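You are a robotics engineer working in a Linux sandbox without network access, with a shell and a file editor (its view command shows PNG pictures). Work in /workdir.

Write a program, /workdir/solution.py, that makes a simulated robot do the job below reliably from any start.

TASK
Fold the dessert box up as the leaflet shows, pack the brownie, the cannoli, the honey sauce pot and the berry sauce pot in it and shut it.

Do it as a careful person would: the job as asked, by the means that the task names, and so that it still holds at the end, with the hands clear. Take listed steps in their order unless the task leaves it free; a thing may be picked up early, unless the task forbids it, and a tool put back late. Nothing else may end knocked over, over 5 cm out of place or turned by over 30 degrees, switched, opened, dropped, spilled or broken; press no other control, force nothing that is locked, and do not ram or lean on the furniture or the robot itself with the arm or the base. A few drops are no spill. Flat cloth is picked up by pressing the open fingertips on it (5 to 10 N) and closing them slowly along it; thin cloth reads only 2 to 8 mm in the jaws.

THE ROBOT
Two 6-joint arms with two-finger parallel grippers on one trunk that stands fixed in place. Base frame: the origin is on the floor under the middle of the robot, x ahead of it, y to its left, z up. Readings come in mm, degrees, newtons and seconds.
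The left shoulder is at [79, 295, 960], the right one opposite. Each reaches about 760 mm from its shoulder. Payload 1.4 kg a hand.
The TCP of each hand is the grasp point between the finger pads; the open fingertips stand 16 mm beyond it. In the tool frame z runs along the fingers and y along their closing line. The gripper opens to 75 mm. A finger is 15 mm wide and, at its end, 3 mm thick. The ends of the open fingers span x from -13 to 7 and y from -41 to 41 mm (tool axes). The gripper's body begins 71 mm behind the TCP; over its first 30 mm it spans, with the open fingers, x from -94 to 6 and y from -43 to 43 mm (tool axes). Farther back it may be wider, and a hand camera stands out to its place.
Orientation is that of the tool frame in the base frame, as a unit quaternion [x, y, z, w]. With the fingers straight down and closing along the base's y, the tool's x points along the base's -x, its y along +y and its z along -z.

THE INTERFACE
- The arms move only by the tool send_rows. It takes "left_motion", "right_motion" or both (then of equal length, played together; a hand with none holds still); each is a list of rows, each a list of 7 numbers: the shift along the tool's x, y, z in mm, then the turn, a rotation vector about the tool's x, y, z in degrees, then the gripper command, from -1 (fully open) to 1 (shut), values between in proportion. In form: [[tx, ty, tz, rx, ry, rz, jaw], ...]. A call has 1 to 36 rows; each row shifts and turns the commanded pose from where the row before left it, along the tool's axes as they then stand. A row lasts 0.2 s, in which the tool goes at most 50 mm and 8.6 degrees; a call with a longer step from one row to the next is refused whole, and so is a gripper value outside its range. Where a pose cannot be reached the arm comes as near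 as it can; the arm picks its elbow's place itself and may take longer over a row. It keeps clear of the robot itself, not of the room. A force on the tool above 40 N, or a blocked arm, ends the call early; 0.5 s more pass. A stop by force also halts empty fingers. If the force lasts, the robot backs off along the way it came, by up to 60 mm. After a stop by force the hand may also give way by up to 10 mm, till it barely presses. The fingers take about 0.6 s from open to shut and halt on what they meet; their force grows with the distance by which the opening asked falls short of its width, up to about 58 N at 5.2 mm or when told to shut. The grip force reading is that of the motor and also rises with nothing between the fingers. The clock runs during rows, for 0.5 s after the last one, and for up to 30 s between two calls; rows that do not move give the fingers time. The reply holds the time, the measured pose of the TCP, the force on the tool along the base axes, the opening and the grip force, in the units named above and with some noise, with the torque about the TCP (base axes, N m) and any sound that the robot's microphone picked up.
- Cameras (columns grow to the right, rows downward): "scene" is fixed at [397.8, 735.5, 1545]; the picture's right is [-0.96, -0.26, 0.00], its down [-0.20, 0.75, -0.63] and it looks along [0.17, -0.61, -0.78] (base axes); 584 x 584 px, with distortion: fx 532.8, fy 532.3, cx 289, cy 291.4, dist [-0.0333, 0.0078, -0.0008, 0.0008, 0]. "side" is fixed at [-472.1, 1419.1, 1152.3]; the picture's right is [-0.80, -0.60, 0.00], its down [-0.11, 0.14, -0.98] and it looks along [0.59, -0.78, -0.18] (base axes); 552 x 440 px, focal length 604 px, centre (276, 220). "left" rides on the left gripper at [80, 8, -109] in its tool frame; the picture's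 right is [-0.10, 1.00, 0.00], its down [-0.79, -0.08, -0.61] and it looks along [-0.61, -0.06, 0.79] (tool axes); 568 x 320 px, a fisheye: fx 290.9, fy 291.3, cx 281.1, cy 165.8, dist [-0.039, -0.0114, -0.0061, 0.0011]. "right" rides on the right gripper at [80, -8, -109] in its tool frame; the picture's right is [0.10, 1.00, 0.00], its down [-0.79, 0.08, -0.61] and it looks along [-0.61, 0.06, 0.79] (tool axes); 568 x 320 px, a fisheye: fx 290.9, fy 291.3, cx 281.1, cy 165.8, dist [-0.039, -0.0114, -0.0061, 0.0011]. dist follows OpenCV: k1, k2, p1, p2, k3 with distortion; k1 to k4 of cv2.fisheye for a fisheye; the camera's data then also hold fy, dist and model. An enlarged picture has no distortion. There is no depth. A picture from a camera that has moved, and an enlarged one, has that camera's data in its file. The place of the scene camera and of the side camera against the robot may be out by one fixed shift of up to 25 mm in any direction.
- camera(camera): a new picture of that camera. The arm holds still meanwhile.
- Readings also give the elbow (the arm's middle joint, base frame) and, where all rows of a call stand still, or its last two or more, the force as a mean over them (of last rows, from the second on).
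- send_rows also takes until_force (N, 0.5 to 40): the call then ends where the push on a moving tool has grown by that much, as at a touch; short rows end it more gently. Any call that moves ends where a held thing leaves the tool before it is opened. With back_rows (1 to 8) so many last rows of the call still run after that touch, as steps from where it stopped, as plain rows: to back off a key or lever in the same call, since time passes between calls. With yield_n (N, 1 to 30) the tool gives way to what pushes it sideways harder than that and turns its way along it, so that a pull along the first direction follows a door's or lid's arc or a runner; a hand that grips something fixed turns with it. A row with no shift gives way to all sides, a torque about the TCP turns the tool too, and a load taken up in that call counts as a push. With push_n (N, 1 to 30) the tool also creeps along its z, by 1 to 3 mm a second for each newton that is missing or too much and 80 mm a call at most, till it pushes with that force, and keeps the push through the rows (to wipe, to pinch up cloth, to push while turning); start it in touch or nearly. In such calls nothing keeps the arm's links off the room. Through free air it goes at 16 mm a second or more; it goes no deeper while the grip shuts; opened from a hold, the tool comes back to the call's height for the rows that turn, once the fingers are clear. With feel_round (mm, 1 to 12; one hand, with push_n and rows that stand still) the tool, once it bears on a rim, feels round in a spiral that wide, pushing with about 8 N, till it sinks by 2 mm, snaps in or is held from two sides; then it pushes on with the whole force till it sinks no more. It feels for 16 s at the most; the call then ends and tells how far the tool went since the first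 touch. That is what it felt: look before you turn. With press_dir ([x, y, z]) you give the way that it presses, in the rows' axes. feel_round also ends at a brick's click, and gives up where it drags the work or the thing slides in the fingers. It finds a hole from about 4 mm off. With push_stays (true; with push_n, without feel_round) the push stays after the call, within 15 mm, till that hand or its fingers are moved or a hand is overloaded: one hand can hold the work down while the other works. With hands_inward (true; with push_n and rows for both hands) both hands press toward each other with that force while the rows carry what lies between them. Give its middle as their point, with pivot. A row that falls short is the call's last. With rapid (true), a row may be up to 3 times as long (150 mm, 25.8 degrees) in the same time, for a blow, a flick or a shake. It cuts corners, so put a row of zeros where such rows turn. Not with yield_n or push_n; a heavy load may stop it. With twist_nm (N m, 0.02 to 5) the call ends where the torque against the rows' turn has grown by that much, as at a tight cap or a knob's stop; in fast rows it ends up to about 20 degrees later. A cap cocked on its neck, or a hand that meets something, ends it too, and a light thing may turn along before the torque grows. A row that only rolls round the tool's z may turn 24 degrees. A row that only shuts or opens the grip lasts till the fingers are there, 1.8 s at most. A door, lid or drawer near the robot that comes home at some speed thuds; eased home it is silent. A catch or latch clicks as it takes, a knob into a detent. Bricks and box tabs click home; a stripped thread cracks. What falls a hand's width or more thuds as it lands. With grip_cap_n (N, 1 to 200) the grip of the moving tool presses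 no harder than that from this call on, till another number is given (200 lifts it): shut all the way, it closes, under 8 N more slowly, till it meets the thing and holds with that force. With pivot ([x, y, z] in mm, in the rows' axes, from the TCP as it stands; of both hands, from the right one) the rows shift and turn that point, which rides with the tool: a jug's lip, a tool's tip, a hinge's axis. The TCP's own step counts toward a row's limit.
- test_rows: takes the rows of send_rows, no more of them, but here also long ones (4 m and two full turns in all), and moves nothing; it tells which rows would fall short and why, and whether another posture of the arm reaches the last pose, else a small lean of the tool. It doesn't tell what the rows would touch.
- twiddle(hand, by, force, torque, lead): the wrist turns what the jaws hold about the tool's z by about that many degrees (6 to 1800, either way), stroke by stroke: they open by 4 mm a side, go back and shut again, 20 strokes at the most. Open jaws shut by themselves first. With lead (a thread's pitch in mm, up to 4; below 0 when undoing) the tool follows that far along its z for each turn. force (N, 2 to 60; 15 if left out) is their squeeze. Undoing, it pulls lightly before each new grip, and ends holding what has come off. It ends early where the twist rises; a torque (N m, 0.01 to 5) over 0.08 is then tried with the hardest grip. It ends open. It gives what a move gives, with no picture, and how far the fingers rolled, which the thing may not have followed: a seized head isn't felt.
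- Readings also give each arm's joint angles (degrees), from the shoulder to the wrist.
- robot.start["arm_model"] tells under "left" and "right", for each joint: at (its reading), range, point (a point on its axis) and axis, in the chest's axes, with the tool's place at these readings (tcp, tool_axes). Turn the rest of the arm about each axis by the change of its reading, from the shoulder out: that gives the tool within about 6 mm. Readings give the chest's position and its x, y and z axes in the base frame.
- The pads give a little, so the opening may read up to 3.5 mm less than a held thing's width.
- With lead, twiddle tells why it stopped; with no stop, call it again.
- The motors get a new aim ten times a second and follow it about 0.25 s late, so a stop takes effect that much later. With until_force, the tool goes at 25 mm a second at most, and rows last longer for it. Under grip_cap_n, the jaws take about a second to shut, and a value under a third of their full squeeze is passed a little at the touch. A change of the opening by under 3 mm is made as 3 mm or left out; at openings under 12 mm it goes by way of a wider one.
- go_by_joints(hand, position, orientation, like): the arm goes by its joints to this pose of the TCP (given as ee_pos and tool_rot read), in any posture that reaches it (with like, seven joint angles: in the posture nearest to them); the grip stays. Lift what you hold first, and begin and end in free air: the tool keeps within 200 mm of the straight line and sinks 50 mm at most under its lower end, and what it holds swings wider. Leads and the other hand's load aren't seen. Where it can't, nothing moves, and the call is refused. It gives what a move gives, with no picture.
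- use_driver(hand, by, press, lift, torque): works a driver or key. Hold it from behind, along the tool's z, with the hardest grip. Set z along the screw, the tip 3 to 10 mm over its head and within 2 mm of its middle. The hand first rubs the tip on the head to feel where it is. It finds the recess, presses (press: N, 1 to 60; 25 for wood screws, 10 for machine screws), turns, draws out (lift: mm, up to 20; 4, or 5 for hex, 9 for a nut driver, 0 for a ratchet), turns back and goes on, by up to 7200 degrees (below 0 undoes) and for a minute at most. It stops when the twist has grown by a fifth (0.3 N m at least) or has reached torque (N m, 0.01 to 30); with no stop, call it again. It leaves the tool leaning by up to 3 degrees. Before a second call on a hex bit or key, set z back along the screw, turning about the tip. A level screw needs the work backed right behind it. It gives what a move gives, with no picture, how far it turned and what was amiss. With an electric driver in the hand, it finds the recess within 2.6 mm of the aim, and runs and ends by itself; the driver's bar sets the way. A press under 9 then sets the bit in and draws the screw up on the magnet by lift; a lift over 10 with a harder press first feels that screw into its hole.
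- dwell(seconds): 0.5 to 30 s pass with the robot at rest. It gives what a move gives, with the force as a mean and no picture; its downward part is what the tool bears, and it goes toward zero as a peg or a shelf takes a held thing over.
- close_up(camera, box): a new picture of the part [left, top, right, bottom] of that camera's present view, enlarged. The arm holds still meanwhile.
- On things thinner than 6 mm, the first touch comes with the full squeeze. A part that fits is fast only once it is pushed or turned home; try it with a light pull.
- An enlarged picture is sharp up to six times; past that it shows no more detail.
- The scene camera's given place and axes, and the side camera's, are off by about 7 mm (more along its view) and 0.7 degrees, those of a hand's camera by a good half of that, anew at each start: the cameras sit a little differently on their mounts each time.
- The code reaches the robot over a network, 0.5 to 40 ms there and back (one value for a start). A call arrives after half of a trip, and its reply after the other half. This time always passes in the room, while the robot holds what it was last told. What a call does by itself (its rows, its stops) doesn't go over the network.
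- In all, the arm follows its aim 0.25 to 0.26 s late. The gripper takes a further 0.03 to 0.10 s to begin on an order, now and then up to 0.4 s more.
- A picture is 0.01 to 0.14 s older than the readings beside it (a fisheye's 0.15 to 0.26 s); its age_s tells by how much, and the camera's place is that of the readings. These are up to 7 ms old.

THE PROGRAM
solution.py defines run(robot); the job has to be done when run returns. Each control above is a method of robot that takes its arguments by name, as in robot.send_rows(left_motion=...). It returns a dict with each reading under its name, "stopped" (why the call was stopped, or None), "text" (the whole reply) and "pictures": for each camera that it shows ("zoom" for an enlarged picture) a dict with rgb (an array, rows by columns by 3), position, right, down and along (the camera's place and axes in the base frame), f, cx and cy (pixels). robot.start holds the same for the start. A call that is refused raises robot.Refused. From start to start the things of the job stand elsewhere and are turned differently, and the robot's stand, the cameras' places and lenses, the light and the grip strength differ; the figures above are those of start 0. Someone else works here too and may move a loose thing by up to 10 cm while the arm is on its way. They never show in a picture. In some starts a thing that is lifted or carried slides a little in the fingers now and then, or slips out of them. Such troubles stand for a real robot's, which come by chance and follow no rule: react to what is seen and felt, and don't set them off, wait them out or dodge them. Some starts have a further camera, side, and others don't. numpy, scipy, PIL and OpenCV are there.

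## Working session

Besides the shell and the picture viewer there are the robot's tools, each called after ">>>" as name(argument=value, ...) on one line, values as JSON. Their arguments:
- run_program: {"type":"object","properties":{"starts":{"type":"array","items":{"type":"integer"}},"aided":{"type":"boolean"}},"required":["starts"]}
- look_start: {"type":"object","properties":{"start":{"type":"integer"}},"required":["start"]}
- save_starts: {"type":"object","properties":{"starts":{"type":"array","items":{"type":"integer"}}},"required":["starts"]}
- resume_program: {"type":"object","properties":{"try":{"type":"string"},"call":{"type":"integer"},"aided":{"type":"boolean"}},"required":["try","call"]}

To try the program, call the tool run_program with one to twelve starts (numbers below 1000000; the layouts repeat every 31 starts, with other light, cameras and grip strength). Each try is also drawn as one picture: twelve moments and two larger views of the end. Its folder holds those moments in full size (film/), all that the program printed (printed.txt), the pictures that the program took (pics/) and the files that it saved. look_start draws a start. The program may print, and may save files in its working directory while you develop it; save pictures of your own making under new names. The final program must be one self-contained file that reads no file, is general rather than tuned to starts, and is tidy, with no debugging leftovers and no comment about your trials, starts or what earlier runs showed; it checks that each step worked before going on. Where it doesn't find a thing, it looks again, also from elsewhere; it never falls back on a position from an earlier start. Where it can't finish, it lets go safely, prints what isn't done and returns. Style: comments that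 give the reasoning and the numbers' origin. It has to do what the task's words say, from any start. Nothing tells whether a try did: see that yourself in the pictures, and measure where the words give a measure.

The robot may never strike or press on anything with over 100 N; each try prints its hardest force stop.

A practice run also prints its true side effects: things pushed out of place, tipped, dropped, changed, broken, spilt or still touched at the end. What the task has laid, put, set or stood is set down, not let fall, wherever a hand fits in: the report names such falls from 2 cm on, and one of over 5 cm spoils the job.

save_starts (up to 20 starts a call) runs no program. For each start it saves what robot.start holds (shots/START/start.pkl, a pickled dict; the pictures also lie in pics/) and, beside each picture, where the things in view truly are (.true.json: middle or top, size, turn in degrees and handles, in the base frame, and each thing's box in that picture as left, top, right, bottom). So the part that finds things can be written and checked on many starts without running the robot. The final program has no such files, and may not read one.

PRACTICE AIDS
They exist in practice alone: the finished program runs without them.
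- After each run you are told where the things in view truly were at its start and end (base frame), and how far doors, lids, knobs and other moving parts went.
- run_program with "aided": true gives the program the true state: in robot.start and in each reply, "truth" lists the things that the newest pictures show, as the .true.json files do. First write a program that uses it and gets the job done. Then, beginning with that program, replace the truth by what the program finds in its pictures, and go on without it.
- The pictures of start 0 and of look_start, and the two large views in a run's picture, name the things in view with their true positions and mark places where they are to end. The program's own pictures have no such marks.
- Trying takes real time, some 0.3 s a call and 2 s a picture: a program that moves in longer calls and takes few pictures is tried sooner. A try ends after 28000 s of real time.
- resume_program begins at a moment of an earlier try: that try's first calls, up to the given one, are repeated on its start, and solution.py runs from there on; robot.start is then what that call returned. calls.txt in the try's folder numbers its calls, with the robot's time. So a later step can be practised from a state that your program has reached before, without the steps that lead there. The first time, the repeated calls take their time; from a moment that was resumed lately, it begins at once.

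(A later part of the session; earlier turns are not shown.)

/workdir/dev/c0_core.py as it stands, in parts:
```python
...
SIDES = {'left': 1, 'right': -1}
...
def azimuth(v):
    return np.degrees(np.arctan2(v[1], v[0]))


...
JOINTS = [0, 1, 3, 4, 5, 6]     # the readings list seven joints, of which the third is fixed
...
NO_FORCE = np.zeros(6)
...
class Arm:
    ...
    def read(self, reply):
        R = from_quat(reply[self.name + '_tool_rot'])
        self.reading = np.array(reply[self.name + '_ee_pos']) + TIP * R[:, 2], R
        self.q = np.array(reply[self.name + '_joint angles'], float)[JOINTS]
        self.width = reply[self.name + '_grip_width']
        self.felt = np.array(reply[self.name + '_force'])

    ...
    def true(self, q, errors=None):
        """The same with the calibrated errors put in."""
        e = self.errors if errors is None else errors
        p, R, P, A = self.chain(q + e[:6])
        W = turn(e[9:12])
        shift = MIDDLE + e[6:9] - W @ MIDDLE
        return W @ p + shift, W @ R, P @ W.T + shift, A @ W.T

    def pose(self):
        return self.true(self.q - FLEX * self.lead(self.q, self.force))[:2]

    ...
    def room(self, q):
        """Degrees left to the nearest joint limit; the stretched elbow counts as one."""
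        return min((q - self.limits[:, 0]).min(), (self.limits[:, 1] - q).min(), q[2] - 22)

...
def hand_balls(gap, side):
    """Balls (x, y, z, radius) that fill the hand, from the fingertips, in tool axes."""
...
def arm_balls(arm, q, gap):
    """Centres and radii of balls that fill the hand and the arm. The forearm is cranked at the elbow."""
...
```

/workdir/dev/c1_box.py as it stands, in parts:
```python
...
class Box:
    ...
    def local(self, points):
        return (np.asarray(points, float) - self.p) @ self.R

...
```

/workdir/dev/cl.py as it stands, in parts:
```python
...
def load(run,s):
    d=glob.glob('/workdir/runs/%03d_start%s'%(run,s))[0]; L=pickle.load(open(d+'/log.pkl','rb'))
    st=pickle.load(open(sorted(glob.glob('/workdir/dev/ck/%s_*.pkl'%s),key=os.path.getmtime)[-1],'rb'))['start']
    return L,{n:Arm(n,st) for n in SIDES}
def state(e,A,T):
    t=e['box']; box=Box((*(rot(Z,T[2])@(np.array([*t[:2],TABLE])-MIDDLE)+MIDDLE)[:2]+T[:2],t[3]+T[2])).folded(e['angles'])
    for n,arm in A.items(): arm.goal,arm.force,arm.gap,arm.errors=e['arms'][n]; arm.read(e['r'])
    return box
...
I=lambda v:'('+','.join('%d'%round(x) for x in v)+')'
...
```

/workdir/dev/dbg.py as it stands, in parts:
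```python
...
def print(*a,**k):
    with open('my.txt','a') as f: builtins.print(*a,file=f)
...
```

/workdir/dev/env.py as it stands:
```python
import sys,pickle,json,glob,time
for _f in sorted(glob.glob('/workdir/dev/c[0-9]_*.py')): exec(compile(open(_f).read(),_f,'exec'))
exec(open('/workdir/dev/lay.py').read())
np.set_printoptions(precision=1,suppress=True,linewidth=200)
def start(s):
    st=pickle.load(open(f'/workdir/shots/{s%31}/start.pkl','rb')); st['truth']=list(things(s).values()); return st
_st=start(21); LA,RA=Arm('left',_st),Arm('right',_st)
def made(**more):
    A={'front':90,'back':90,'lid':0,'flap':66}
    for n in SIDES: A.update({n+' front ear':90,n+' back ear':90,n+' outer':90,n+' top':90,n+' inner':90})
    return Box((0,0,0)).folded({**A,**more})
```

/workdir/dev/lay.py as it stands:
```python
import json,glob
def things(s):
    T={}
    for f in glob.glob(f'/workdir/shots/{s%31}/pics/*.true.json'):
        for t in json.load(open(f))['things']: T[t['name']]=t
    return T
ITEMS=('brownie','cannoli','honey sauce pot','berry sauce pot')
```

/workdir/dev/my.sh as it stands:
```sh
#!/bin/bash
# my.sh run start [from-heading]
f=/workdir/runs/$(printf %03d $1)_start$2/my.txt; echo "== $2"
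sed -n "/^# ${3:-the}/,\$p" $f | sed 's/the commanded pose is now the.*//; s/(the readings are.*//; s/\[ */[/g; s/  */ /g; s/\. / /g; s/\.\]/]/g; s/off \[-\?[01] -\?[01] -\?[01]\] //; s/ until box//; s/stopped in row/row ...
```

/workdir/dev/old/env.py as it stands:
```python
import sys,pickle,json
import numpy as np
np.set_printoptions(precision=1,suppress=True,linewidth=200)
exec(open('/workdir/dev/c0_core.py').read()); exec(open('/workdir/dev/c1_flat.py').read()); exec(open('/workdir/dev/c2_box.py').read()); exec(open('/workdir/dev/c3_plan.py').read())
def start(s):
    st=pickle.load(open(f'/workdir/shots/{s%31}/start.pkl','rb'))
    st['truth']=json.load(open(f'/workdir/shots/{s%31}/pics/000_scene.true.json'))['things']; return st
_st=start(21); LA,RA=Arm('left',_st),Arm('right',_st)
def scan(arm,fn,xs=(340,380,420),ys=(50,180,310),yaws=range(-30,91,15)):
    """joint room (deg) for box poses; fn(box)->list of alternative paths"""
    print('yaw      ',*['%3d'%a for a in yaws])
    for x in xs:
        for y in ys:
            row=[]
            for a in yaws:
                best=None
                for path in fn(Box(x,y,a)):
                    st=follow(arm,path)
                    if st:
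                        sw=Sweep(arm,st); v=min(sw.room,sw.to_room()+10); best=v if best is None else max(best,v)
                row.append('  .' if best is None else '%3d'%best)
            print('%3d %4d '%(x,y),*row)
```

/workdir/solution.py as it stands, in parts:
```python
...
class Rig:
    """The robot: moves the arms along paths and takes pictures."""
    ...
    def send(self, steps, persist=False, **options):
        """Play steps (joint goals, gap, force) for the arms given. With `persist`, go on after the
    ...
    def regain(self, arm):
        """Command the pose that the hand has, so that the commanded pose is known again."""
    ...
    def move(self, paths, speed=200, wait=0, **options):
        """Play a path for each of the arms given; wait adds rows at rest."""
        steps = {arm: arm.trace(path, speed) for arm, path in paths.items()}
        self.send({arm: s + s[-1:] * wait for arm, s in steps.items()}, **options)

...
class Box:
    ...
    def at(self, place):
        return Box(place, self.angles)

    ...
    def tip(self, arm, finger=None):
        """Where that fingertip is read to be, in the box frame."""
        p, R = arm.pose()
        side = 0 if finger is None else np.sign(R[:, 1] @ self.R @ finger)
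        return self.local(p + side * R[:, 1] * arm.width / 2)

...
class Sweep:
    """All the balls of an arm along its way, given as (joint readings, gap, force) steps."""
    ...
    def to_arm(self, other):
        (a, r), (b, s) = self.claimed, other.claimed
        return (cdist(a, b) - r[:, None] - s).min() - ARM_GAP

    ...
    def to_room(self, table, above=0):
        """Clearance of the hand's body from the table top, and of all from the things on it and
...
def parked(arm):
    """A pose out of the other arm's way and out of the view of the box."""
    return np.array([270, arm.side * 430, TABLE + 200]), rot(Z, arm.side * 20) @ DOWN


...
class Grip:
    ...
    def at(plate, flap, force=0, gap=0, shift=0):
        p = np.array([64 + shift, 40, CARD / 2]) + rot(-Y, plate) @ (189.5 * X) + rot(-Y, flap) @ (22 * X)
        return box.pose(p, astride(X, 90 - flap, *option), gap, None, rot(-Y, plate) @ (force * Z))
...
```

```bash
cd /workdir; export OMP_NUM_THREADS=1 OPENBLAS_NUM_THREADS=1; cat > /tmp/a.py <<'E'
exec(open('/workdir/dev/env.py').read())
import pickle,glob
exec(open('/workdir/dev/cl.py').read().split("if __name__")[0].split('\n',2)[2])
for s in '33 35 36 38 39 41 42 44 47'.split():
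  L,A=load(71,s); T=L[-1]['T']; arm=A['right']; k=0; out=[]
  for e in L:
    if e['where'][0][0]=='fold_ear':
        box=state(e,A,T); p,R=arm.pose(); z=R[:,2]@box.R
        if k==0: out.append('%s %d box%s az%.0f t%.0f x%s'%(s,e['n'],I(box.place),azimuth(z),np.degrees(np.arccos(-z[2])),I(10*R[:,0]@box.R)))
        elif np.linalg.norm(arm.force[:3])>0.1 and len(out)<4: out.append('%s f%.1f B%.0f e%.0f'%(I(box.local(p)),np.linalg.norm(arm.force[:3]),e['angles']['back'],e['angles']['right back ear']))
        k+=1
  print(' | '.join(out))
E
python3 /tmp/a.py; dev/my.sh 71 41 "the right wall" | head -20 | cut -c1-120
```

```text
33 140 box(409,297,2) az65 t50 x(-9,4,0) | (59,-149,11) f1.0 B85 e16 | (30,-103,29) f2.2 B92 e96 | (41,-82,43) f1.7 B83 e128
35 155 box(401,307,-6) az80 t58 x(-10,2,0) | (49,-143,15) f1.0 B87 e30 | (37,-118,23) f1.2 B87 e71 | (40,-88,43) f1.8 B83 e120
36 168 box(424,209,-4) az79 t58 x(-10,2,0) | (49,-144,19) f1.0 B94 e28 | (36,-118,24) f1.9 B92 e67 | (30,-91,26) f2.4 B92 e110
38 196 box(413,212,-4) az80 t58 x(-10,2,0) | (49,-143,20) f1.0 B94 e27 | (35,-118,23) f1.5 B92 e68 | (30,-88,28) f1.7 B91 e120
39 217 box(416,213,-4) az80 t58 x(-10,2,0) | (54,-141,21) f1.0 B95 e21 | (41,-117,23) f1.1 B92 e67 | (30,-89,23) f1.3 B92 e119
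41 263 box(416,215,-4) az80 t58 x(-10,2,0) | (51,-142,16) f1.0 B84 e30 | (41,-115,29) f1.3 B84 e67 | (38,-91,32) f1.7 B85 e109
42 154 box(425,204,-5) az79 t58 x(-10,2,0) | (41,-143,18) f1.0 B89 e-42 | (33,-112,31) f1.3 B89 e-42 | (35,-93,31) f1.3 B89 e-42
44 173 box(422,264,-6) az80 t58 x(-10,2,0) | (60,-143,20) f1.0 B100 e11 | (63,-147,21) f1.4 B103 e13 | (52,-140,19) f1.0 B102 e21
47 219 box(404,206,-6) az79 t58 x(-10,2,0) | (47,-145,18) f1.0 B94 e29 | (34,-115,25) f1.9 B92 e77 | (32,-89,30) f1.3 B91 e120
== 41
# the right wall
 site (420,215,-4) 19/139 n2
 27 release (413,221,0) off(-6,7,4) F=67 B=80 lfe=0[-24] 
 28 approach (414,221,0) off(0,-1,0) lfe=0[-24] 
 29 arrange (418,214,-4) off(-2,-1,0) lfe=0[-14] 
 30 attempt (418,214,-4) off(0,0,0) lfe=0[-15] rbe=84 h1 call 277 t501
 31 attempt (417,214,-4) off(0,0,0) lfe=0[-15] rfe=81 h1 call 293 t528
 32 attempt (414,217,-4) off(0,0,0) lfe=0[-15] rO=44 rI=50 call 308 t558
 site (485,10,-1) -0/43 n60
 33 arrange (485,14,0) off(1,5,0) lfe=0[-13] 
 [roll_side -12]
 !! 318 roll_side row 14 (right hand): the held thing left the tool; 
 !! 319 roll_side row 6 (right hand): the held thing left the tool; 
 !! 324 roll_side heard: click, click
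 34 attempt (491,16,0) off(5,2,0) lid=-2 lfe=0[-14] rO=90 rI=180 call 328 t605
# the left wall
 35 release (492,15,0) off(2,-1,0) lfe=0[-20] 
 37 arrange (493,13,0) off(2,-4,1) 
 38 attempt (493,12,0) off(0,0,0) lid=0[-9] lbe=96 h1 call 361 t656
```

```bash
cd /workdir; export OMP_NUM_THREADS=1 OPENBLAS_NUM_THREADS=1; python3 dev/lg.py 71 44 173 182 r | cut -c1-140; python3 dev/lg.py 71 39 217 226 r | cut -c1-140; cat > /tmp/a.py <<'E'
import pickle,glob
for s,n in (('44',175),('39',219),('36',170),('42',156)):
    L=pickle.load(open('/workdir/runs/071_start%s/log.pkl'%s,'rb'))
    for e in L:
        if e['n'] in(n-2,n): print(s,e['n'],e['box'][-1],{k:v for k,v in e['angles'].items() if k.startswith('right') or k in('back','lid')})
L=pickle.load(open('/workdir/runs/071_start44/log.pkl','rb'))
print([(round(e['angles']['back']),round(e['angles']['right back ear']),round(e['angles']['right outer'])) for e in L if e['where'][0][0]=='fold_ear'][8::3])
E
python3 /tmp/a.py
```

```text
173 331 fold_ear:1973 R(142,-134,21) e(2,-3,1)/0 f(0,0,0) F(-10,-7,3) w0 
174 333 fold_ear:1975 R(60,-143,20) e(2,-3,-6)/0 f(-1,0,0) F(6,3,-5) w0 box(421,264,-6) B=100 rbe=11
175 335 fold_ear:1975 R(63,-147,21) e(27,-25,-7)/5 f(-1,1,1) F(-1,-2,-1) w0 box(421,270,-5) B=103 rbe=13
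176 337 let_go:375 R(24,-186,56) e(1,0,-3)/0 f(0,0,0) F(5,4,-4) w0 box(421,269,-6) rbe=-1
179 339 regain:312 R(24,-188,55) e(1,-1,-4)/0 f(0,0,0) F(1,-1,0) w0 box(421,270,-6)
180 345 travel:1128 R(-4,-190,188) e(0,-3,-2)/0 f(0,0,0) F(-4,-10,-3) w75 box(421,270,-5)
217 409 fold_ear:1973 R(134,-132,31) e(-1,0,0)/0 f(0,0,0) F(-10,-5,3) w0 
218 412 fold_ear:1975 R(54,-141,21) e(-1,-1,-5)/0 f(-1,0,0) F(6,2,-4) w0 box(416,213,-5) B=95 rbe=21
219 413 fold_ear:1975 R(41,-117,23) e(4,-3,-2)/0 f(0,1,1) F(6,1,-5) w0 box(415,213,-5) B=92 rbe=67
220 415 fold_ear:1975 R(30,-89,23) e(-4,2,-2)/1 f(0,1,1) F(-4,-5,2) w0  rbe=119
221 416 fold_ear:1975 R(58,-66,41) e(8,4,16)/2 f(1,-1,2) F(-5,-6,2) w0  B=82 rbe=171
222 417 fold_ear:1975 R(55,-68,32) e(5,1,6)/1 f(1,0,1) F(-4,-5,3) w0  rbe=167
223 426 fold_ear:1976 R(54,-67,31) e(4,2,6)/1 f(1,0,1) F(-4,-4,4) w0 
224 428 fold_ear:1977 R(48,-143,18) e(-3,-1,-7)/1 f(0,0,0) F(2,2,-4) w0  rbe=98
44 173 0 {'right outer': 0.0, 'right front ear': -0.0, 'right top': -0.3, 'back': 86.6, 'right back ear': -43.4, 'right inner': 0.3, 'right wing': 0.3, 'lid': 2.5}
44 175 0 {'right outer': -1.3, 'right front ear': -0.0, 'right top': 0.8, 'back': 102.7, 'right back ear': 13.0, 'right inner': 0.3, 'right wing': 0.3, 'lid': 2.5}
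39 217 0 {'right front ear': -0.2, 'right outer': 0.0, 'right top': -0.1, 'right inner': 0.1, 'back': 93.2, 'right back ear': -42.1, 'lid': 7.5, 'right wing': 0.2}
39 219 0 {'right front ear': -0.2, 'right outer': -0.0, 'right top': 0.0, 'right inner': 0.1, 'back': 92.2, 'right back ear': 66.7, 'lid': 7.5, 'right wing': 0.2}
36 168 0 {'right front ear': 0.0, 'right outer': 0.0, 'right top': -0.2, 'right inner': 0.2, 'right back ear': -44.0, 'back': 94.5, 'right wing': 0.1, 'lid': 9.7}
36 170 0 {'right front ear': 0.0, 'right outer': 0.0, 'right top': -0.0, 'right inner': 0.2, 'right back ear': 66.9, 'back': 92.2, 'right wing': 0.1, 'lid': 9.7}
42 154 0 {'right front ear': 0.0, 'right outer': 0.0, 'right top': -0.2, 'right inner': 0.2, 'right back ear': -43.3, 'back': 90.2, 'right wing': 0.2, 'lid': -0.0}
42 156 0 {'right front ear': 0.0, 'right outer': 0.0, 'right top': -0.2, 'right inner': 0.2, 'right back ear': -42.1, 'back': 88.8, 'right wing': 0.2, 'lid': -0.0}
[(97, 30, -2), (97, 30, -2), (97, 31, -2), (97, 15, 0), (97, 5, -1), (97, 5, -2), (95, 6, -2), (96, 7, -2), (95, 8, 0), (93, 21, 0)]
```

```bash
cd /workdir; export OMP_NUM_THREADS=1 OPENBLAS_NUM_THREADS=1; cat > /tmp/a.py <<'E'
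exec(open('/workdir/dev/env.py').read())
import pickle,glob
exec(open('/workdir/dev/cl.py').read().split("if __name__")[0].split('\n',2)[2])
L,A=load(71,'44'); T=L[-1]['T']; arm=A['right']; k=0
for e in L:
    if e['where'][0][0]=='fold_ear' and e['where'][0][1]==1975:
        box=state(e,A,T); p,R=arm.pose(); z=R[:,2]@box.R; a=e['angles']; k+=1
        if k<26: print(e['n'],I(box.place),I(box.local(p)),'e',I((p-arm.true(arm.goal)[0])@box.R),'f',I(arm.force[:3]@box.R),'az%.0f t%.0f'%(azimuth(z),np.degrees(np.arccos(-z[2]))),'B%.0f e%.0f O%.1f F%.0f'%(a['back'],a['right back ear'],a['right outer'],a['front']),e['box'][2],e['box'][-1],(e['r']['stopped'] or '')[:60])
E
python3 /tmp/a.py; dev/my.sh 71 44 "the right wall" | head -9
```

```text
174 (421,264,-6) (60,-143,20) e (2,-3,-6) f (-1,0,0) az71 t58 B100 e11 O-0.0 F83 742.0 0 
175 (421,270,-5) (63,-147,21) e (27,-25,-7) f (-1,1,1) az44 t57 B103 e13 O-1.3 F83 742.0 0 stopped in row 6 (right hand): the arm was blocked; the comm
190 (421,270,-6) (52,-140,19) e (-4,-1,-6) f (-1,0,0) az74 t57 B102 e21 O-2.8 F85 744.0 1 
191 (420,270,-7) (55,-122,24) e (16,-10,-2) f (0,1,1) az56 t58 B100 e31 O-4.1 F85 744.0 1 stopped in row 6 (right hand): the arm was blocked; the comm
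206 (416,270,-9) (52,-141,17) e (-5,-2,-8) f (-1,0,0) az73 t57 B99 e22 O-1.8 F85 742.0 0 
207 (415,270,-10) (61,-126,25) e (21,-13,-1) f (0,1,1) az48 t58 B97 e30 O-2.2 F85 743.0 1 stopped in row 6 (right hand): the arm was blocked; the comm
222 (412,270,-12) (52,-141,18) e (-5,-3,-7) f (-1,0,0) az73 t57 B98 e23 O-1.8 F85 742.0 0 
223 (412,270,-12) (60,-126,25) e (22,-12,0) f (0,1,0) az47 t59 B97 e30 O-2.0 F85 742.0 1 stopped in row 6 (right hand): the arm was blocked; the comm
238 (409,270,-14) (51,-142,20) e (-5,-4,-6) f (-1,0,0) az72 t57 B97 e22 O-1.9 F85 742.0 1 
239 (409,270,-14) (60,-124,27) e (23,-10,2) f (0,2,0) az47 t59 B97 e31 O-2.2 F85 743.0 1 stopped in row 6 (right hand): the arm was blocked; the comm
257 (397,276,1) (55,-138,29) e (3,3,4) f (-1,0,0) az72 t59 B97 e15 O-0.0 F82 742.0 0 
258 (396,278,1) (61,-142,25) e (27,-24,0) f (-1,0,0) az51 t58 B97 e17 O-0.3 F82 742.0 0 stopped in row 6 (right hand): the arm was blocked; the comm
274 (394,278,-1) (51,-140,18) e (-5,-1,-7) f (-1,0,0) az75 t57 B97 e23 O-1.1 F86 742.0 1 
275 (393,278,-1) (53,-123,27) e (16,-9,2) f (0,1,1) az55 t59 B96 e32 O-1.8 F86 742.0 1 stopped in row 6 (right hand): the arm was blocked; the comm
290 (389,277,-4) (51,-142,18) e (-6,-3,-7) f (-1,0,0) az73 t57 B97 e23 O-1.9 F85 742.0 0 
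291 (389,277,-4) (51,-123,25) e (13,-8,0) f (0,2,0) az49 t59 B95 e41 O-1.7 F85 742.0 1 stopped in row 6 (right hand): the arm was blocked; the comm
306 (386,276,-6) (51,-140,19) e (-5,-1,-7) f (-1,0,0) az72 t57 B95 e24 O-1.9 F85 742.0 1 
307 (386,276,-7) (51,-124,21) e (13,-11,-4) f (0,1,1) az49 t58 B95 e41 O-2.0 F85 743.0 1 stopped in row 6 (right hand): the arm was blocked; the comm
322 (383,276,-9) (51,-141,19) e (-6,-2,-6) f (-1,0,0) az73 t57 B96 e24 O-1.9 F85 742.0 0 
323 (383,276,-9) (53,-122,23) e (16,-8,-2) f (0,1,0) az49 t58 B95 e42 O-1.6 F85 742.0 0 stopped in row 6 (right hand): the arm was blocked; the comm
340 (435,260,-10) (51,-143,18) e (-2,-2,-8) f (-1,0,0) az71 t57 B95 e23 O-0.0 F85 742.0 0 
341 (435,260,-10) (40,-123,20) e (6,-7,-5) f (0,1,1) az49 t57 B92 e60 O-0.0 F85 742.0 0 stopped in row 6 (right hand): the arm was blocked; the comm
356 (432,260,-12) (50,-142,17) e (-7,-3,-8) f (-1,0,0) az73 t57 B93 e27 O-0.0 F85 742.0 0 
357 (432,260,-12) (43,-119,19) e (7,-5,-7) f (0,1,0) az50 t57 B92 e64 O-0.4 F85 742.0 0 stopped in row 6 (right hand): the arm was blocked; the comm
== 44
# the right wall
 site (420,275,-4) 10/116 n38
 15 release (422,270,-2) off(2,-4,1) F=59 B=84 
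 17 arrange (422,262,-5) off(3,-12,-2) 
 !! 175 fold_ear row 6 (right hand): the arm was blocked; 
 18 attempt (421,268,-5) off(-1,6,0) B=102 rbe=2 h1 call 184 t347
 19 arrange (422,270,-5) off(1,2,0) 
 !! 191 fold_ear row 6 (right hand): the arm was blocked; 
```

```bash
cd /workdir; export OMP_NUM_THREADS=1 OPENBLAS_NUM_THREADS=1; cat > /tmp/a.py <<'E'
exec(open('/workdir/dev/env.py').read())
import pickle,glob
exec(open('/workdir/dev/cl.py').read().split("if __name__")[0].split('\n',2)[2])
for s,ns in (('44',(174,175,190,191,340,341,356,357)),('35',(156,157)),('33',(141,142)),('39',(218,219))):
  L,A=load(71,s); T=L[-1]['T']; arm=A['right']; k=0
  for e in L:
    if e['n'] in ns:
        box=state(e,A,T); a=Sweep(arm,[(arm.q,0,NO_FORCE)]); l=A['left']; b=Sweep(l,[(l.q,0,NO_FORCE)])
        print(s,e['n'],'%.1f'%e['t'],arm.q.round(),'goal-q',(arm.goal-arm.q).round(),'room %.0f arm %.0f shelf/table %.0f'%(arm.room(arm.goal),a.to_arm(b),a.to_room(None)),I(arm.felt),(e['r']['stopped'] or '')[40:200])
print(arm.limits.T)
E
python3 /tmp/a.py; grep -c "blocked" runs/07[01]_*/my.txt | grep -v ":0"; grep -h blocked runs/0[67]*/my.txt | awk '{print $3}' | sort | uniq -c
```

```text
44 174 332.7 [ 36.  55. 101. -41.  68.  72.] goal-q [ 0. -1.  0.  0.  0. -0.] room 46 arm 195 shelf/table 25 (6,3,-5) 
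44 175 335.0 [ 45.  50. 109. -48.  97.  79.] goal-q [ 3. -0. -1.  0. -3. -0.] room 39 arm 176 shelf/table 29 (-1,-2,-1) as blocked; the commanded pose is now the measured one
44 190 359.2 [ 37.  56.  99. -39.  66.  75.] goal-q [ 0. -1.  0. -1.  1.  0.] room 43 arm 188 shelf/table 23 (6,3,-4) 
44 191 361.5 [ 44.  53. 106. -49.  87.  89.] goal-q [ 2. -0. -0.  1. -1. -0.] room 29 arm 172 shelf/table 28 (0,-1,0) as blocked; the commanded pose is now the measured one
44 340 624.9 [ 37.  53. 105. -44.  72.  75.] goal-q [ 0. -1.  0. -0.  1.  0.] room 43 arm 188 shelf/table 23 (6,2,-3) 
44 341 627.1 [ 47.  50. 110. -48.  99.  82.] goal-q [ 1. -0. -0.  0.  0. -0.] room 36 arm 162 shelf/table 28 (0,-1,-1) as blocked; the commanded pose is now the measured one
44 356 651.0 [ 38.  52. 108. -46.  73.  76.] goal-q [-0. -1. -0. -0.  1. -0.] room 42 arm 188 shelf/table 23 (5,2,-4) 
44 357 653.2 [ 48.  50. 110. -48. 101.  83.] goal-q [ 1. -1.  0.  0. -0. -0.] room 35 arm 162 shelf/table 27 (0,-1,0) as blocked; the commanded pose is now the measured one
35 156 296.3 [33. 77. 54. -1. 54. 67.] goal-q [-0.  0.  0. -0.  0.  0.] room 33 arm 235 shelf/table 24 (-10,-6,4) 
35 157 298.6 [ 41.  60.  94. -27.  67.  74.] goal-q [-0. -1. -0. -1.  1. -0.] room 44 arm 184 shelf/table 22 (7,3,-5) 
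33 141 288.5 [ 40.  57.  88. -14.  74.  76.] goal-q [ 1. -1. -0. -1. -1.  0.] room 42 arm 194 shelf/table 29 (7,2,-4) 
33 142 289.8 [ 49.  54.  91. -18.  89.  82.] goal-q [-1. -0.  0.  1.  2. -0.] room 37 arm 137 shelf/table 46 (5,4,-3) 
39 218 411.5 [ 28.  56. 101. -30.  56.  65.] goal-q [ 0. -1.  0. -0.  0. -0.] room 53 arm 183 shelf/table 24 (6,2,-4) 
39 219 413.2 [ 36.  53. 111. -43.  76.  80.] goal-q [ 0. -0.  0.  0.  0. -0.] room 38 arm 155 shelf/table 27 (6,1,-5) 
[[-148.  -88.    2.  -88.    2. -118.]
 [ 173.  118.  175.   88.  178.  118.]]
runs/071_start44/my.txt:24
     12 fold_ear
     12 stopped
```

View /workdir/runs/071_start44/film.png

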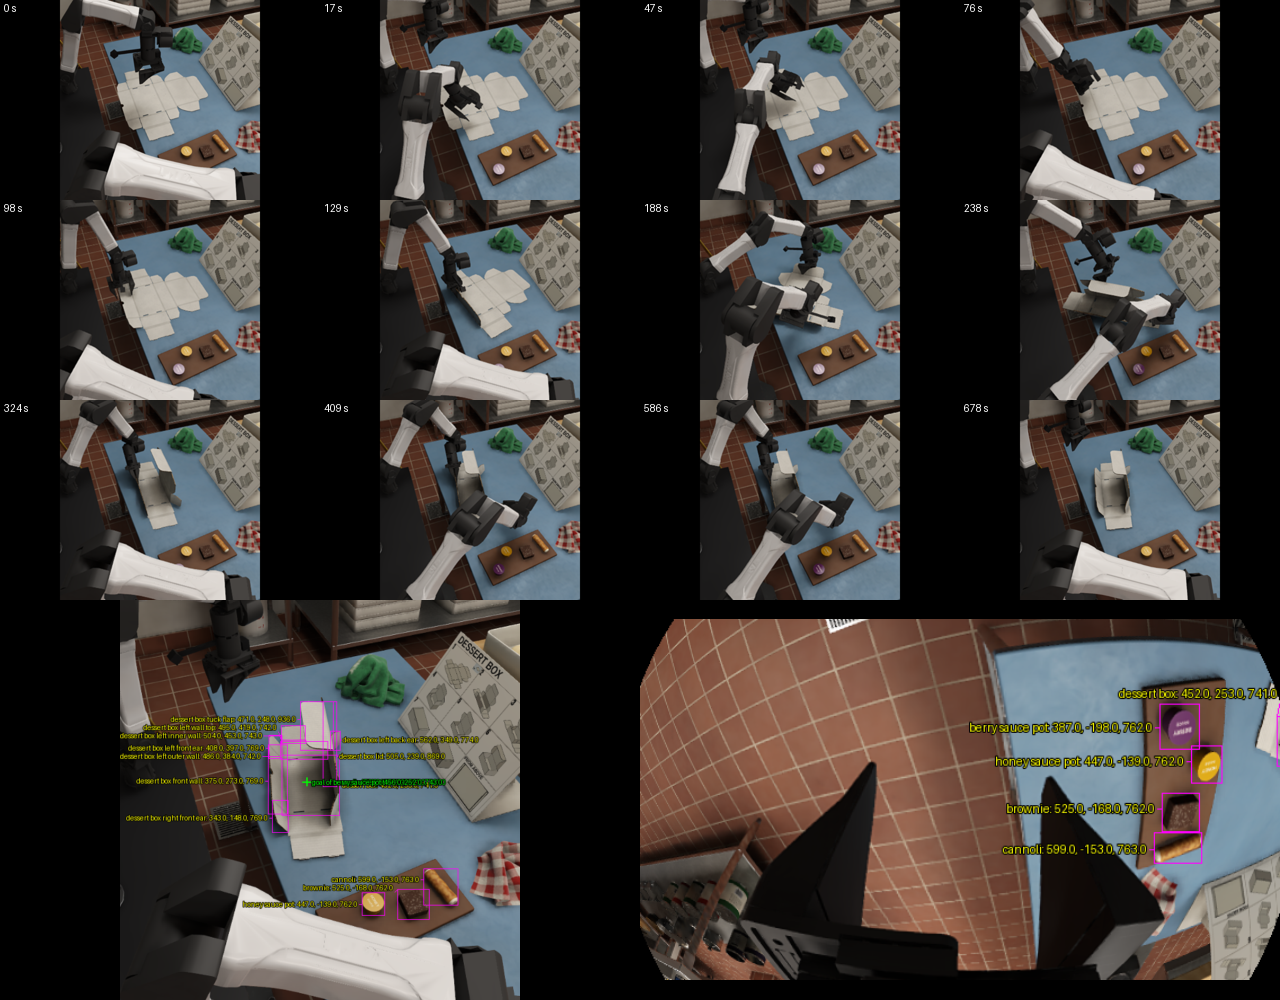

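```bash
cd /workdir; export OMP_NUM_THREADS=1 OPENBLAS_NUM_THREADS=1; cat > /tmp/a.py <<'E'
exec(open('/workdir/dev/env.py').read())
import pickle,glob
exec(open('/workdir/dev/cl.py').read().split("if __name__")[0].split('\n',2)[2])
rows=[]
for d in sorted(glob.glob('/workdir/runs/06[4-9]_start*')+glob.glob('/workdir/runs/07*_start*')):
    try: L=pickle.load(open(d+'/log.pkl','rb'))
    except Exception: continue
    for e in L:
        for n in SIDES:
            q=np.array(e['r'][n+'_joint angles'])[JOINTS]
            if q[3]<-40: rows.append((d[-11:],e['n'],n,e['where'][0][0],q.round(),'blocked' in (e['r']['stopped'] or '') or 'reach' in (e['r']['stopped'] or '')))
L,A=load(71,'44'); seen=set()
for r in sorted(rows,key=lambda r:r[4][3]):
    k=(r[0],r[2],r[3],r[5],r[4][3]//3)
    if k in seen: continue
    seen.add(k); arm=A[r[2]]; c,rad=arm_balls(arm,r[4],0); nh=len(hand_balls(0,1)); D=cdist(c[:nh],c[nh+2:nh+9])-rad[:nh,None]-rad[nh+2:nh+9]; D[[nh-6,nh-5]]=999; i,j=np.unravel_index(D.argmin(),D.shape)
    print(*r,'%.0f'%D.min(),I(hand_balls(0,1)[i]),j)
    if len(seen)>24: break
E
python3 /tmp/a.py
```

```text
071_start38 222 right lift_side [ 31.  41. 144. -61.  74.  56.] False 66 (10,4,-148,7) 0
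071_start38 220 right travel [ 23.  34. 151. -58.  67.  50.] False 63 (10,4,-148,7) 0
071_start38 221 right lift_side [ 23.  34. 151. -58.  67.  50.] False 63 (10,4,-148,7) 0
071_start36 202 right lift_side [ 30.  41. 140. -57.  73.  59.] False 65 (10,4,-148,7) 0
068_start24 365 right lift_side [  42.   35.  153.  -56.   71. -108.] False 85 (10,4,-148,7) 1
/068_start9 349 left fold_ear [  3.  31. 152. -56.  83.  86.] False 69 (10,4,-148,7) 1
071_start36 230 right travel [  46.   33.  153.  -56.   78. -104.] False 81 (10,4,-148,7) 1
071_start38 223 right lift_side [ 32.  36. 145. -56.  75.  56.] False 67 (10,4,-148,7) 0
067_start21 175 right lift_side [ 37.  37. 141. -55.  92.  68.] False 76 (10,4,-148,7) 0
068_start21 277 left fold_ear [  1.  33. 147. -55.  85.  82.] False 71 (10,4,-148,7) 1
068_start24 364 right travel [  42.   35.  153.  -55.   71. -108.] False 85 (10,4,-148,7) 1
067_start21 190 right lift_side [ 35.  37. 140. -54.  90.  67.] False 75 (10,4,-148,7) 0
067_start21 302 right travel [ 28.  37. 141. -54.  84.  63.] False 71 (10,4,-148,7) 0
068_start21 307 left fold_ear [  2.  33. 147. -54.  85.  82.] False 71 (10,4,-148,7) 1
068_start24 230 right travel [ 30.  38. 143. -54.  73.  61.] False 65 (10,4,-148,7) 0
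068_start24 231 right lift_side [ 30.  38. 143. -54.  73.  61.] False 65 (10,4,-148,7) 0
068_start28 363 left fold_ear [-14.  32. 157. -54.  70.  72.] False 61 (10,4,-148,7) 1
/068_start6 182 right lift_side [  48.   37.  146.  -54.   81. -104.] False 80 (10,4,-148,7) 1
/068_start9 289 left fold_ear [  2.  31. 152. -54.  81.  85.] False 68 (10,4,-148,7) 1
071_start36 200 right travel [ 22.  34. 147. -54.  68.  54.] False 62 (10,4,-148,7) 0
071_start36 232 right lift_side [  50.   41.  141.  -54.   81. -102.] False 80 (10,4,-148,7) 1
071_start42 253 right lift_side [ 30.  41. 139. -54.  74.  55.] False 66 (10,4,-148,7) 0
071_start42 303 left fold_ear [ 12.  35. 148. -54.  88.  82.] False 73 (10,4,-148,7) 1
071_start47 270 right lift_side [ 32.  44. 136. -54.  76.  60.] False 67 (10,4,-148,7) 0
/068_start6 181 right travel [  48.   37.  146.  -53.   81. -104.] False 80 (10,4,-148,7) 1
```

```bash
cd /workdir; cat mk.sh; cat > dev/p1.py <<'E'
def run(robot):
    job=Rig(robot); r,l=job.right,job.left
    job.move({a:[parked(a)] for a in job.arms},240)
    def go(q,n):
        q0=r.goal
        try: job.send({r:[(q0+(np.array(q,float)-q0)*(i+1)/n,0,NO_FORCE) for i in range(n)]}); builtins.print('ok',q,r.q.round(),r.pose()[0].round())
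        except Failed as w: builtins.print('FAIL',q,n,w,r.q.round(),job.reply['text'][-300:]); job.regain(r)
    go([30,35,100,-20,72,70],20); go([37,52,105,-44,72,75],10); go([48,49,110,-48,99,82],6); go([52,49,110,-48,110,82],6)
    go([37,52,105,-44,72,75],12); go([48,49,110,-48,99,82],18); go([48,49,110,-58,99,82],6);  go([58,45,115,-48,110,82],10)
E
./mk.sh dev/p1.py; tail -12 solution.py | head -3
```

```text
#!/bin/bash
# mk.sh [extra files]: development build;  mk.sh final: the clean program
cd /workdir/dev
if [ "$1" = final ]; then cat c[0-9]_*.py > ../solution.py; else cat c[0-9]_*.py dbg.py "$@" > ../solution.py; fi
python3 -m py_compile ../solution.py
def run(robot):
    job=LAB(robot); steps=list(job.steps())
    try:cat: dev/p1.py: No such file or directory
```

>>> run_program(starts=[44], aided=true)

```text
start 44: the program ran to its end; ended at 687 s after 376 calls; force stops 1, the hardest at 40 N; side effects: none; picture: runs/072_start44/film.png
truly, at the start (base frame, mm): dessert box middle [395.0, 214.0, 741.0], turned -92.0 degrees; brownie middle [525.0, -168.0, 762.0], turned -94.0 degrees; dessert box inside top [399.0, 214.0, 743.0], turned -92.0 degrees; cannoli middle [599.0, -153.0, 763.0], turned -82.0 degrees; honey sauce pot middle [447.0, -139.0, 762.0], turned -86.0 degrees; berry sauce pot middle [387.0, -198.0, 762.0], turned -86.0 degrees; dessert box front wall middle [299.0, 218.0, 741.0], turned to 0.0 degrees (shut 90.0, open 0.0); dessert box right outer wall middle [391.0, 78.0, 741.0], turned to 0.0 degrees (shut 90.0, open 0.0); dessert box right front ear middle [296.0, 89.0, 741.0], turned to 0.0 degrees (shut 90.0, open 0.0); dessert box right wall top middle [389.0, 43.0, 741.0], turned to 0.0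 degrees (shut 90.0, open 0.0); dessert box back wall middle [492.0, 211.0, 741.0], turned to -0.0 degrees (shut 90.0, open 0.0); dessert box right back ear middle [486.0, 83.0, 741.0], turned to 0.0 degrees (shut 90.0, open 0.0); dessert box right inner wall middle [388.0, 7.0, 741.0], turned to 0.0 degrees (shut 90.0, open 0.0); dessert box left front ear middle [304.0, 346.0, 741.0], turned to 0.0 degrees (shut 90.0, open 0.0); dessert box left outer wall middle [400.0, 350.0, 741.0], turned to 0.0 degrees (shut 90.0, open 0.0); dessert box left back ear middle [495.0, 340.0, 741.0], turned to 0.0 degrees (shut 90.0, open 0.0)
truly, at the end (base frame, mm): dessert box middle [459.0, 244.0, 741.0], turned -104.0 degrees; brownie middle [525.0, -168.0, 762.0], turned -94.0 degrees; dessert box inside top [463.0, 243.0, 743.0], turned -104.0 degrees; cannoli middle [599.0, -153.0, 763.0], turned -82.0 degrees; honey sauce pot middle [447.0, -139.0, 762.0], turned -86.0 degrees; berry sauce pot middle [387.0, -198.0, 762.0], turned -86.0 degrees; dessert box left front ear middle [412.0, 388.0, 769.0], turned to -0.9 degrees (shut 90.0, open 0.0); dessert box tuck flap middle [470.0, 241.0, 937.0], turned to 64.3 degrees (shut 90.0, open 0.0); dessert box front wall middle [381.0, 263.0, 770.0], turned to 61.1 degrees (shut 90.0, open 0.0); dessert box left lid wing middle [535.0, 345.0, 869.0], turned to 0.2 degrees (shut 90.0, open 0.0); dessert box left outer wall middle [491.0, 376.0, 742.0], turned to 0.6 degrees (shut 90.0, open 0.0); dessert box left wall top middle [499.0, 411.0, 742.0], turned to 0.4 degrees (shut 90.0, open 0.0); dessert box lid middle [508.0, 232.0, 868.0], turned to 8.0 degrees (shut 90.0, open 0.0); dessert box left inner wall middle [508.0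, 445.0, 743.0], turned to 0.2 degrees (shut 90.0, open 0.0); dessert box left back ear middle [568.0, 342.0, 773.0], turned to -43.8 degrees (shut 90.0, open 0.0); dessert box right front ear middle [351.0, 138.0, 769.0], turned to 0.0 degrees (shut 90.0, open 0.0)
truly, parts that move: dessert box front wall turns from 90 (shut) to 0 (open) degrees: 0 at the start, 0 to 120 on the way, 61.1 at the end; dessert box right outer wall turns from 90 (shut) to 0 (open) degrees: 0 at the start, -0.4 to 0.6 on the way, 0.2 at the end; dessert box right front ear turns from 90 (shut) to 0 (open) degrees: 0 at the start, 0 to 0 on the way, 0 at the end; dessert box right wall top turns from 90 (shut) to 0 (open) degrees: 0 at the start, -0.3 to 0.4 on the way, 0.3 at the end; dessert box back wall turns from 90 (shut) to 0 (open) degrees: -0 at the start, -0 to 162.3 on the way, 92.2 at the end; dessert box right back ear turns from 90 (shut) to 0 (open) degrees: 0 at the start, -78.6 to 75.7 on the way, 41 at the end; dessert box right inner wall turns from 90 (shut) to 0 (open) degrees: 0 at the start, 0 to 0.5 on the way, 0.1 at the end; dessert box left front ear turns from 90 (shut) to 0 (open) degrees: 0 at the start, -2.4 to 0 on the way, -0.9 at the end
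```

```bash
cd /workdir; ls dev/p1.py; dev/my.sh 72 44 "the right wall" | head -12; grep -c "arm was blocked" runs/072_start44/my.txt
```

```text
dev/p1.py
== 44
# the right wall
 site (435,235,-10) 6/82 n60
 17 release (438,239,-9) off(3,5,0) F=60 B=96 
 18 approach (438,239,-9) off(0,0,0) rw=12 
 19 arrange (442,232,-9) off(7,-3,0) 
 20 attempt (442,232,-9) off(0,0,0) rbe=-41 h1 call 195 t373
 !! 199 fold_ear row 6 (right hand): the arm was blocked; 
 21 attempt (440,231,-10) off(-2,0,-1) rbe=4 h1 call 208 t399
 22 arrange (438,231,-11) off(-1,0,-1) 
 !! 215 fold_ear row 6 (right hand): the arm was blocked; 
 23 attempt (438,231,-12) off(0,0,-1) rbe=14 h1 call 224 t426
22
```

```bash
cd /workdir; export OMP_NUM_THREADS=1 OPENBLAS_NUM_THREADS=1; cat > /tmp/a.py <<'E'
exec(open('/workdir/dev/env.py').read())
import pickle,glob
exec(open('/workdir/dev/cl.py').read().split("if __name__")[0].split('\n',2)[2])
L,A=load(72,'44'); T=L[-1]['T']; arm=A['right']; k=0
for e in L:
    if e['where'][0][0]=='fold_ear' and e['where'][0][1]==1975:
        box=state(e,A,T); p,R=arm.pose(); z=R[:,2]@box.R; a=e['angles']; k+=1
        if k<14: print(e['n'],I(box.place),I(box.local(p)),'e',I((p-arm.true(arm.goal)[0])@box.R),arm.q.round(),(arm.goal-arm.q).round(),'B%.0f e%.0f O%.1f'%(a['back'],a['right back ear'],a['right outer']),(e['r']['stopped'] or '')[11:50])
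print(arm.errors.round(1),T)
E
python3 /tmp/a.py; ./mk.sh p1.py && tail -9 solution.py | cut -c1-80
```

```text
182 (442,234,-9) (43,-144,17) e (-9,-2,-9) [ 34.  52. 108. -44.  68.  72.] [-0. -1. -0. -1.  2.  0.] B94 e-44 O0.0 
183 (442,234,-9) (33,-112,30) e (1,5,5) [ 45.  49. 113. -52.  94.  80.] [ 0. -0.  0.  2.  1. -0.] B94 e-44 O0.0 
184 (442,234,-9) (39,-92,36) e (8,2,11) [ 52.  49. 106. -44. 116.  85.] [ 1.  1. -0.  2.  0. -0.] B94 e-44 O0.0 
185 (442,234,-9) (55,-76,30) e (9,-3,5) [ 56.  55.  91. -26. 130.  91.] [ 1.  0. -0.  1. -0. -0.] B88 e-44 O0.0 
186 (442,234,-9) (54,-76,28) e (8,-4,3) [ 56.  55.  91. -26. 130.  91.] [ 1.  0. -0.  1. -1. -0.] B88 e-44 O0.0 
198 (441,234,-10) (55,-144,19) e (-3,-3,-7) [ 33.  52. 107. -44.  68.  72.] [ 0. -1.  0. -0.  1. -0.] B97 e16 O-0.0 
199 (441,234,-10) (58,-127,31) e (20,-11,3) [ 43.  48. 113. -51.  97.  80.] [ 2. -0. -0.  1. -1. -0.] B94 e32 O-0.4 row 6 (right hand): the arm was blocked
214 (438,233,-12) (51,-143,19) e (-5,-3,-6) [ 34.  51. 111. -47.  70.  74.] [ 0. -1.  0. -1.  2.  0.] B94 e25 O-0.0 
215 (438,233,-12) (46,-125,20) e (11,-10,-6) [ 45.  48. 115. -52.  99.  82.] [ 1. -0. -0.  0. -1. -0.] B93 e51 O-0.0 row 6 (right hand): the arm was blocked
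230 (436,232,-13) (47,-144,18) e (-7,-4,-7) [ 35.  50. 114. -49.  72.  76.] [ 0. -0. -0. -1.  1.  0.] B93 e26 O-0.0 
231 (436,232,-13) (40,-120,19) e (6,-5,-7) [ 47.  48. 116. -52. 101.  83.] [ 1. -1.  1. -1. -0. -0.] B92 e68 O-0.0 row 6 (right hand): the arm was blocked
247 (433,232,-15) (45,-141,19) e (-11,-1,-6) [ 37.  49. 116. -51.  74.  77.] [-1. -0. -0. -1.  1. -0.] B92 e33 O-0.0 
248 (433,232,-15) (40,-119,19) e (4,-4,-6) [ 48.  48. 117. -52. 103.  85.] [ 0. -1.  0. -0. -1. -0.] B92 e70 O-0.0 row 6 (right hand): the arm was blocked
[ -1.1  -1.6   1.9   9.7  -2.8  -2.1  11.4  -0.4 -18.   -1.2   0.3   0.3  -1.8  -3.7   4.7  -0.2   0.2   0.1] [-22.6   5.1  -0.2]
def run(robot):
    job=Rig(robot); r,l=job.right,job.left
    job.move({a:[parked(a)] for a in job.arms},240)
    def go(q,n):
        q0=r.goal
        try: job.send({r:[(q0+(np.array(q,float)-q0)*(i+1)/n,0,NO_FORCE) for i i
        except Failed as w: builtins.print('FAIL',q,n,w,r.q.round(),job.reply['t
    go([30,35,100,-20,72,70],20); go([37,52,105,-44,72,75],10); go([48,49,110,-4
    go([37,52,105,-44,72,75],12); go([48,49,110,-48,99,82],18); go([48,49,110,-5
```

```bash
cd /workdir; export OMP_NUM_THREADS=1 OPENBLAS_NUM_THREADS=1; cat > /tmp/a.py <<'E'
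exec(open('/workdir/dev/env.py').read())
import pickle,glob
exec(open('/workdir/dev/cl.py').read().split("if __name__")[0].split('\n',2)[2])
src=open('/workdir/runs/071_start44/solution.py').read().split('\n')
for s in '33 35 36 38 39 41 42 44 47'.split():
  L,A=load(71,s); T=L[-1]['T']; out=''
  for e in L:
    if e['where'][0][0]=='curl':
        line=src[e['where'][0][1]-1]; front=e['where'][1][0]=='raise_front'; box=state(e,A,T); arm=max(A.values(),key=lambda a:np.linalg.norm(a.force[:3])); o=-X if front else X; a=e['angles'].get('front' if front else 'flap',0)
        if 'at(aim, -3, 75, 4)' in line: out+='\n%s %s%s x%d th%d:'%(s,'F' if front else 'T',arm.name[0],box.place[0],round(box.tip(arm,-o)[0]))
        elif 'grip_cap_n=squeeze' in line: out+=' w%d/%d'%(round(arm.width),round(a))
        elif 'at(thumb, top, arm.width, press' in line: out+='>w%d/%d'%(round(arm.width),round(a))
        if e['r']['stopped']: out+='!'
  print(out[1:])
E
python3 /tmp/a.py
```

```text
33 Fl x374 th-61: w66/0>w63/41 w61/16>w59/59 w55/28>w11/114 w40/58>w11/111 w40/58>w11/112 w30/59>w4/111
33 Tl x381 th251: w65/0>w34/16 w55/12>w54/62 w59/27>w46/79 w47/38>w12/121
35 Fl x357 th-60: w68/0>w61/40 w60/13>w59/55 w62/22!
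35 Fl x360 th-61: w61/22>w36/91 w49/48>w10/115
35 Tl x367 th253: w60/0>w54/49 w55/16>w53/66 w58/29>w46/80 w43/40>w10/121
36 Fl x407 th-64: w60/0>w12/0 w55/0>w0/0
36 Fl x405 th-64: w60/0>w58/41 w60/14>w60/56 w53/32>w9/115
36 Tl x389 th251: w65/0>w30/16 w55/12>w53/63 w58/28>w44/81 w52/40>w12/122
38 Fl x426 th-59: w73/0>w25/0 w62/0>w61/39 w61/12>w60/54 w58/19>w57/62 w60/27>w16/113 w38/49>w3/119!>w3/125
38 Tl x416 th247: w64/0>w27/11 w57/11>w54/62 w58/25>w49/76 w58/37>w43/85 w48/43>w14/119
39 Fl x326 th-61: w62/0>w62/40 w60/15>w59/55 w56/24>w39/62!>w11/110 w43/56>w6/115
39 Tl x348 th254:!
39 Tl x347 th251: w68/0>w21/0
39 Tl x346 th251: w65/0>w14/0
39 Tl x341 th250: w68/1>w31/11 w55/8>w54/55 w54/15>w52/64 w51/24>w49/74 w46/35>w9/123
41 Fl x315 th-57: w67/0>w14/0 w51/0>w0/0
41 Fl x326 th-60: w67/0>w65/41 w60/16>w59/57 w55/29>w6/117
41 Tl x329 th252: w63/0>w21/0
41 Tl x319 th255: w58/0>w15/0
41 Tl x306 th256:!
41 Tl x306 th252: w60/0>w18/12
41 Tl x296 th254: w61/11>w53/60 w51/20>w51/70 w54/24>w49/73 w49/35>w11/122
42 Fl x439 th-61: w59/0>w58/42 w60/16>w59/59 w57/26>w48/71 w58/34>w16/110 w45/58>w8/116
42 Tl x400 th250: w67/0>w33/12 w59/12>w53/64 w54/29>w43/85 w51/42>w12/123
44 Fl x373 th-59: w73/1>w64/44 w60/17>w59/58 w43/44>w12/108 w30/58>w8/109
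44 Tl x385 th252: w65/0>w31/15 w55/12>w54/62 w61/27>w47/77 w52/37>w4/130
47 Fl x444 th-55: w70/0>w24/0 w61/0>w59/41 w60/15>w59/57 w53/31>w15/110!>w3/125
47 Tl x418 th250: w63/0>w13/0
47 Tl x408 th249: w65/0>w31/14 w56/10>w53/60 w58/26>w45/80 w53/40>w11/123
```

```bash
cd /workdir; export OMP_NUM_THREADS=1 OPENBLAS_NUM_THREADS=1; cat > /tmp/a.py <<'E'
import pickle,numpy as np
L=pickle.load(open('/workdir/runs/071_start33/log.pkl','rb'))
E=[(e['t'],e['angles'].get('back',0),e['where'][0][0]) for e in L if e['n']<135]
i0=next(i for i,e in enumerate(E) if e[1]>20)-1; E=E[i0:i0+22]; print([(round(t-E[0][0],1),round(b)) for t,b,w in E])
E
python3 /tmp/a.py; python3 dev/lg.py 71 38 0 400 lr | grep -n "box" | sed -n '22,52p' | awk '{s=$1" "$3; for(i=4;i<=NF;i++) if($i ~ /^box/) s=s" "$i; printf "%s; ", s}' | sed 's/[0-9]*://; s/:[0-9]* / /g' | fold -w 200; python3 - <<'E'
import pickle
L=pickle.load(open('/workdir/runs/071_start38/log.pkl','rb')); last=None
for e in L:
    w={k[:5]:tuple(round(x) for x in v[:4]) for k,v in e['wares'].items()}
    if last and any(abs(w[k][0]-last[k][0])+abs(w[k][1]-last[k][1])>3 for k in w if k in last): print(e['n'],e['where'],w,[round(x) for x in e['box'][:4]])
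    last=w
E
```

```text
[(0.0, 0), (2.1, 49), (4.4, 49), (8.0, 49), (12.1, 107), (13.5, 121), (14.8, 136), (15.9, 141), (16.8, 146), (17.7, 149), (31.2, 162), (34.0, 102), (36.7, 102), (38.3, 102), (53.7, 102), (59.2, 102), (61.3, 102), (63.0, 99), (64.7, 98), (69.2, 84), (71.0, 84), (73.3, 84)]
111 take box(418,129,48); 68 take box(417,131,47); 69 carry box(418,163,50); 70 release box(417,162,50); 76 curl box(419,164,50); 77 curl box(416,157,51); 78 curl box(417,157,51); 79 curl box(418,162,
50); 80 curl box(414,157,51); 82 curl box(417,165,50); 83 curl box(412,163,50); 85 curl box(414,169,49); 86 curl box(405,165,48); 87 curl box(405,165,49); 88 curl box(410,175,48); 89 curl box(407,169,
49); 91 raise_flap box(408,167,48); 92 raise_flap box(407,166,48); 97 raise_back box(408,167,49); 100 raise_back box(409,170,48); 101 raise_back box(406,168,50); 103 raise_back box(405,167,50); 104 le
t_go box(405,167,50); 105 travel box(405,168,50); 106 raise_back box(402,163,52); 112 raise_back box(402,164,52); 119 take box(403,161,51); 120 take box(404,165,52); 121 carry box(419,210,-3); 122 rel
ease box(411,213,-3); 127 take box(414,213,-2); 98 [('carry', 1754), ('bring', 1780)] {'brown': (564, -275, 762, 159), 'canno': (557, -351, 763, 171), 'honey': (614, -210, 762, 168), 'berry': (575, -134, 762, 168)} [406, 118, 747, 45]
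```

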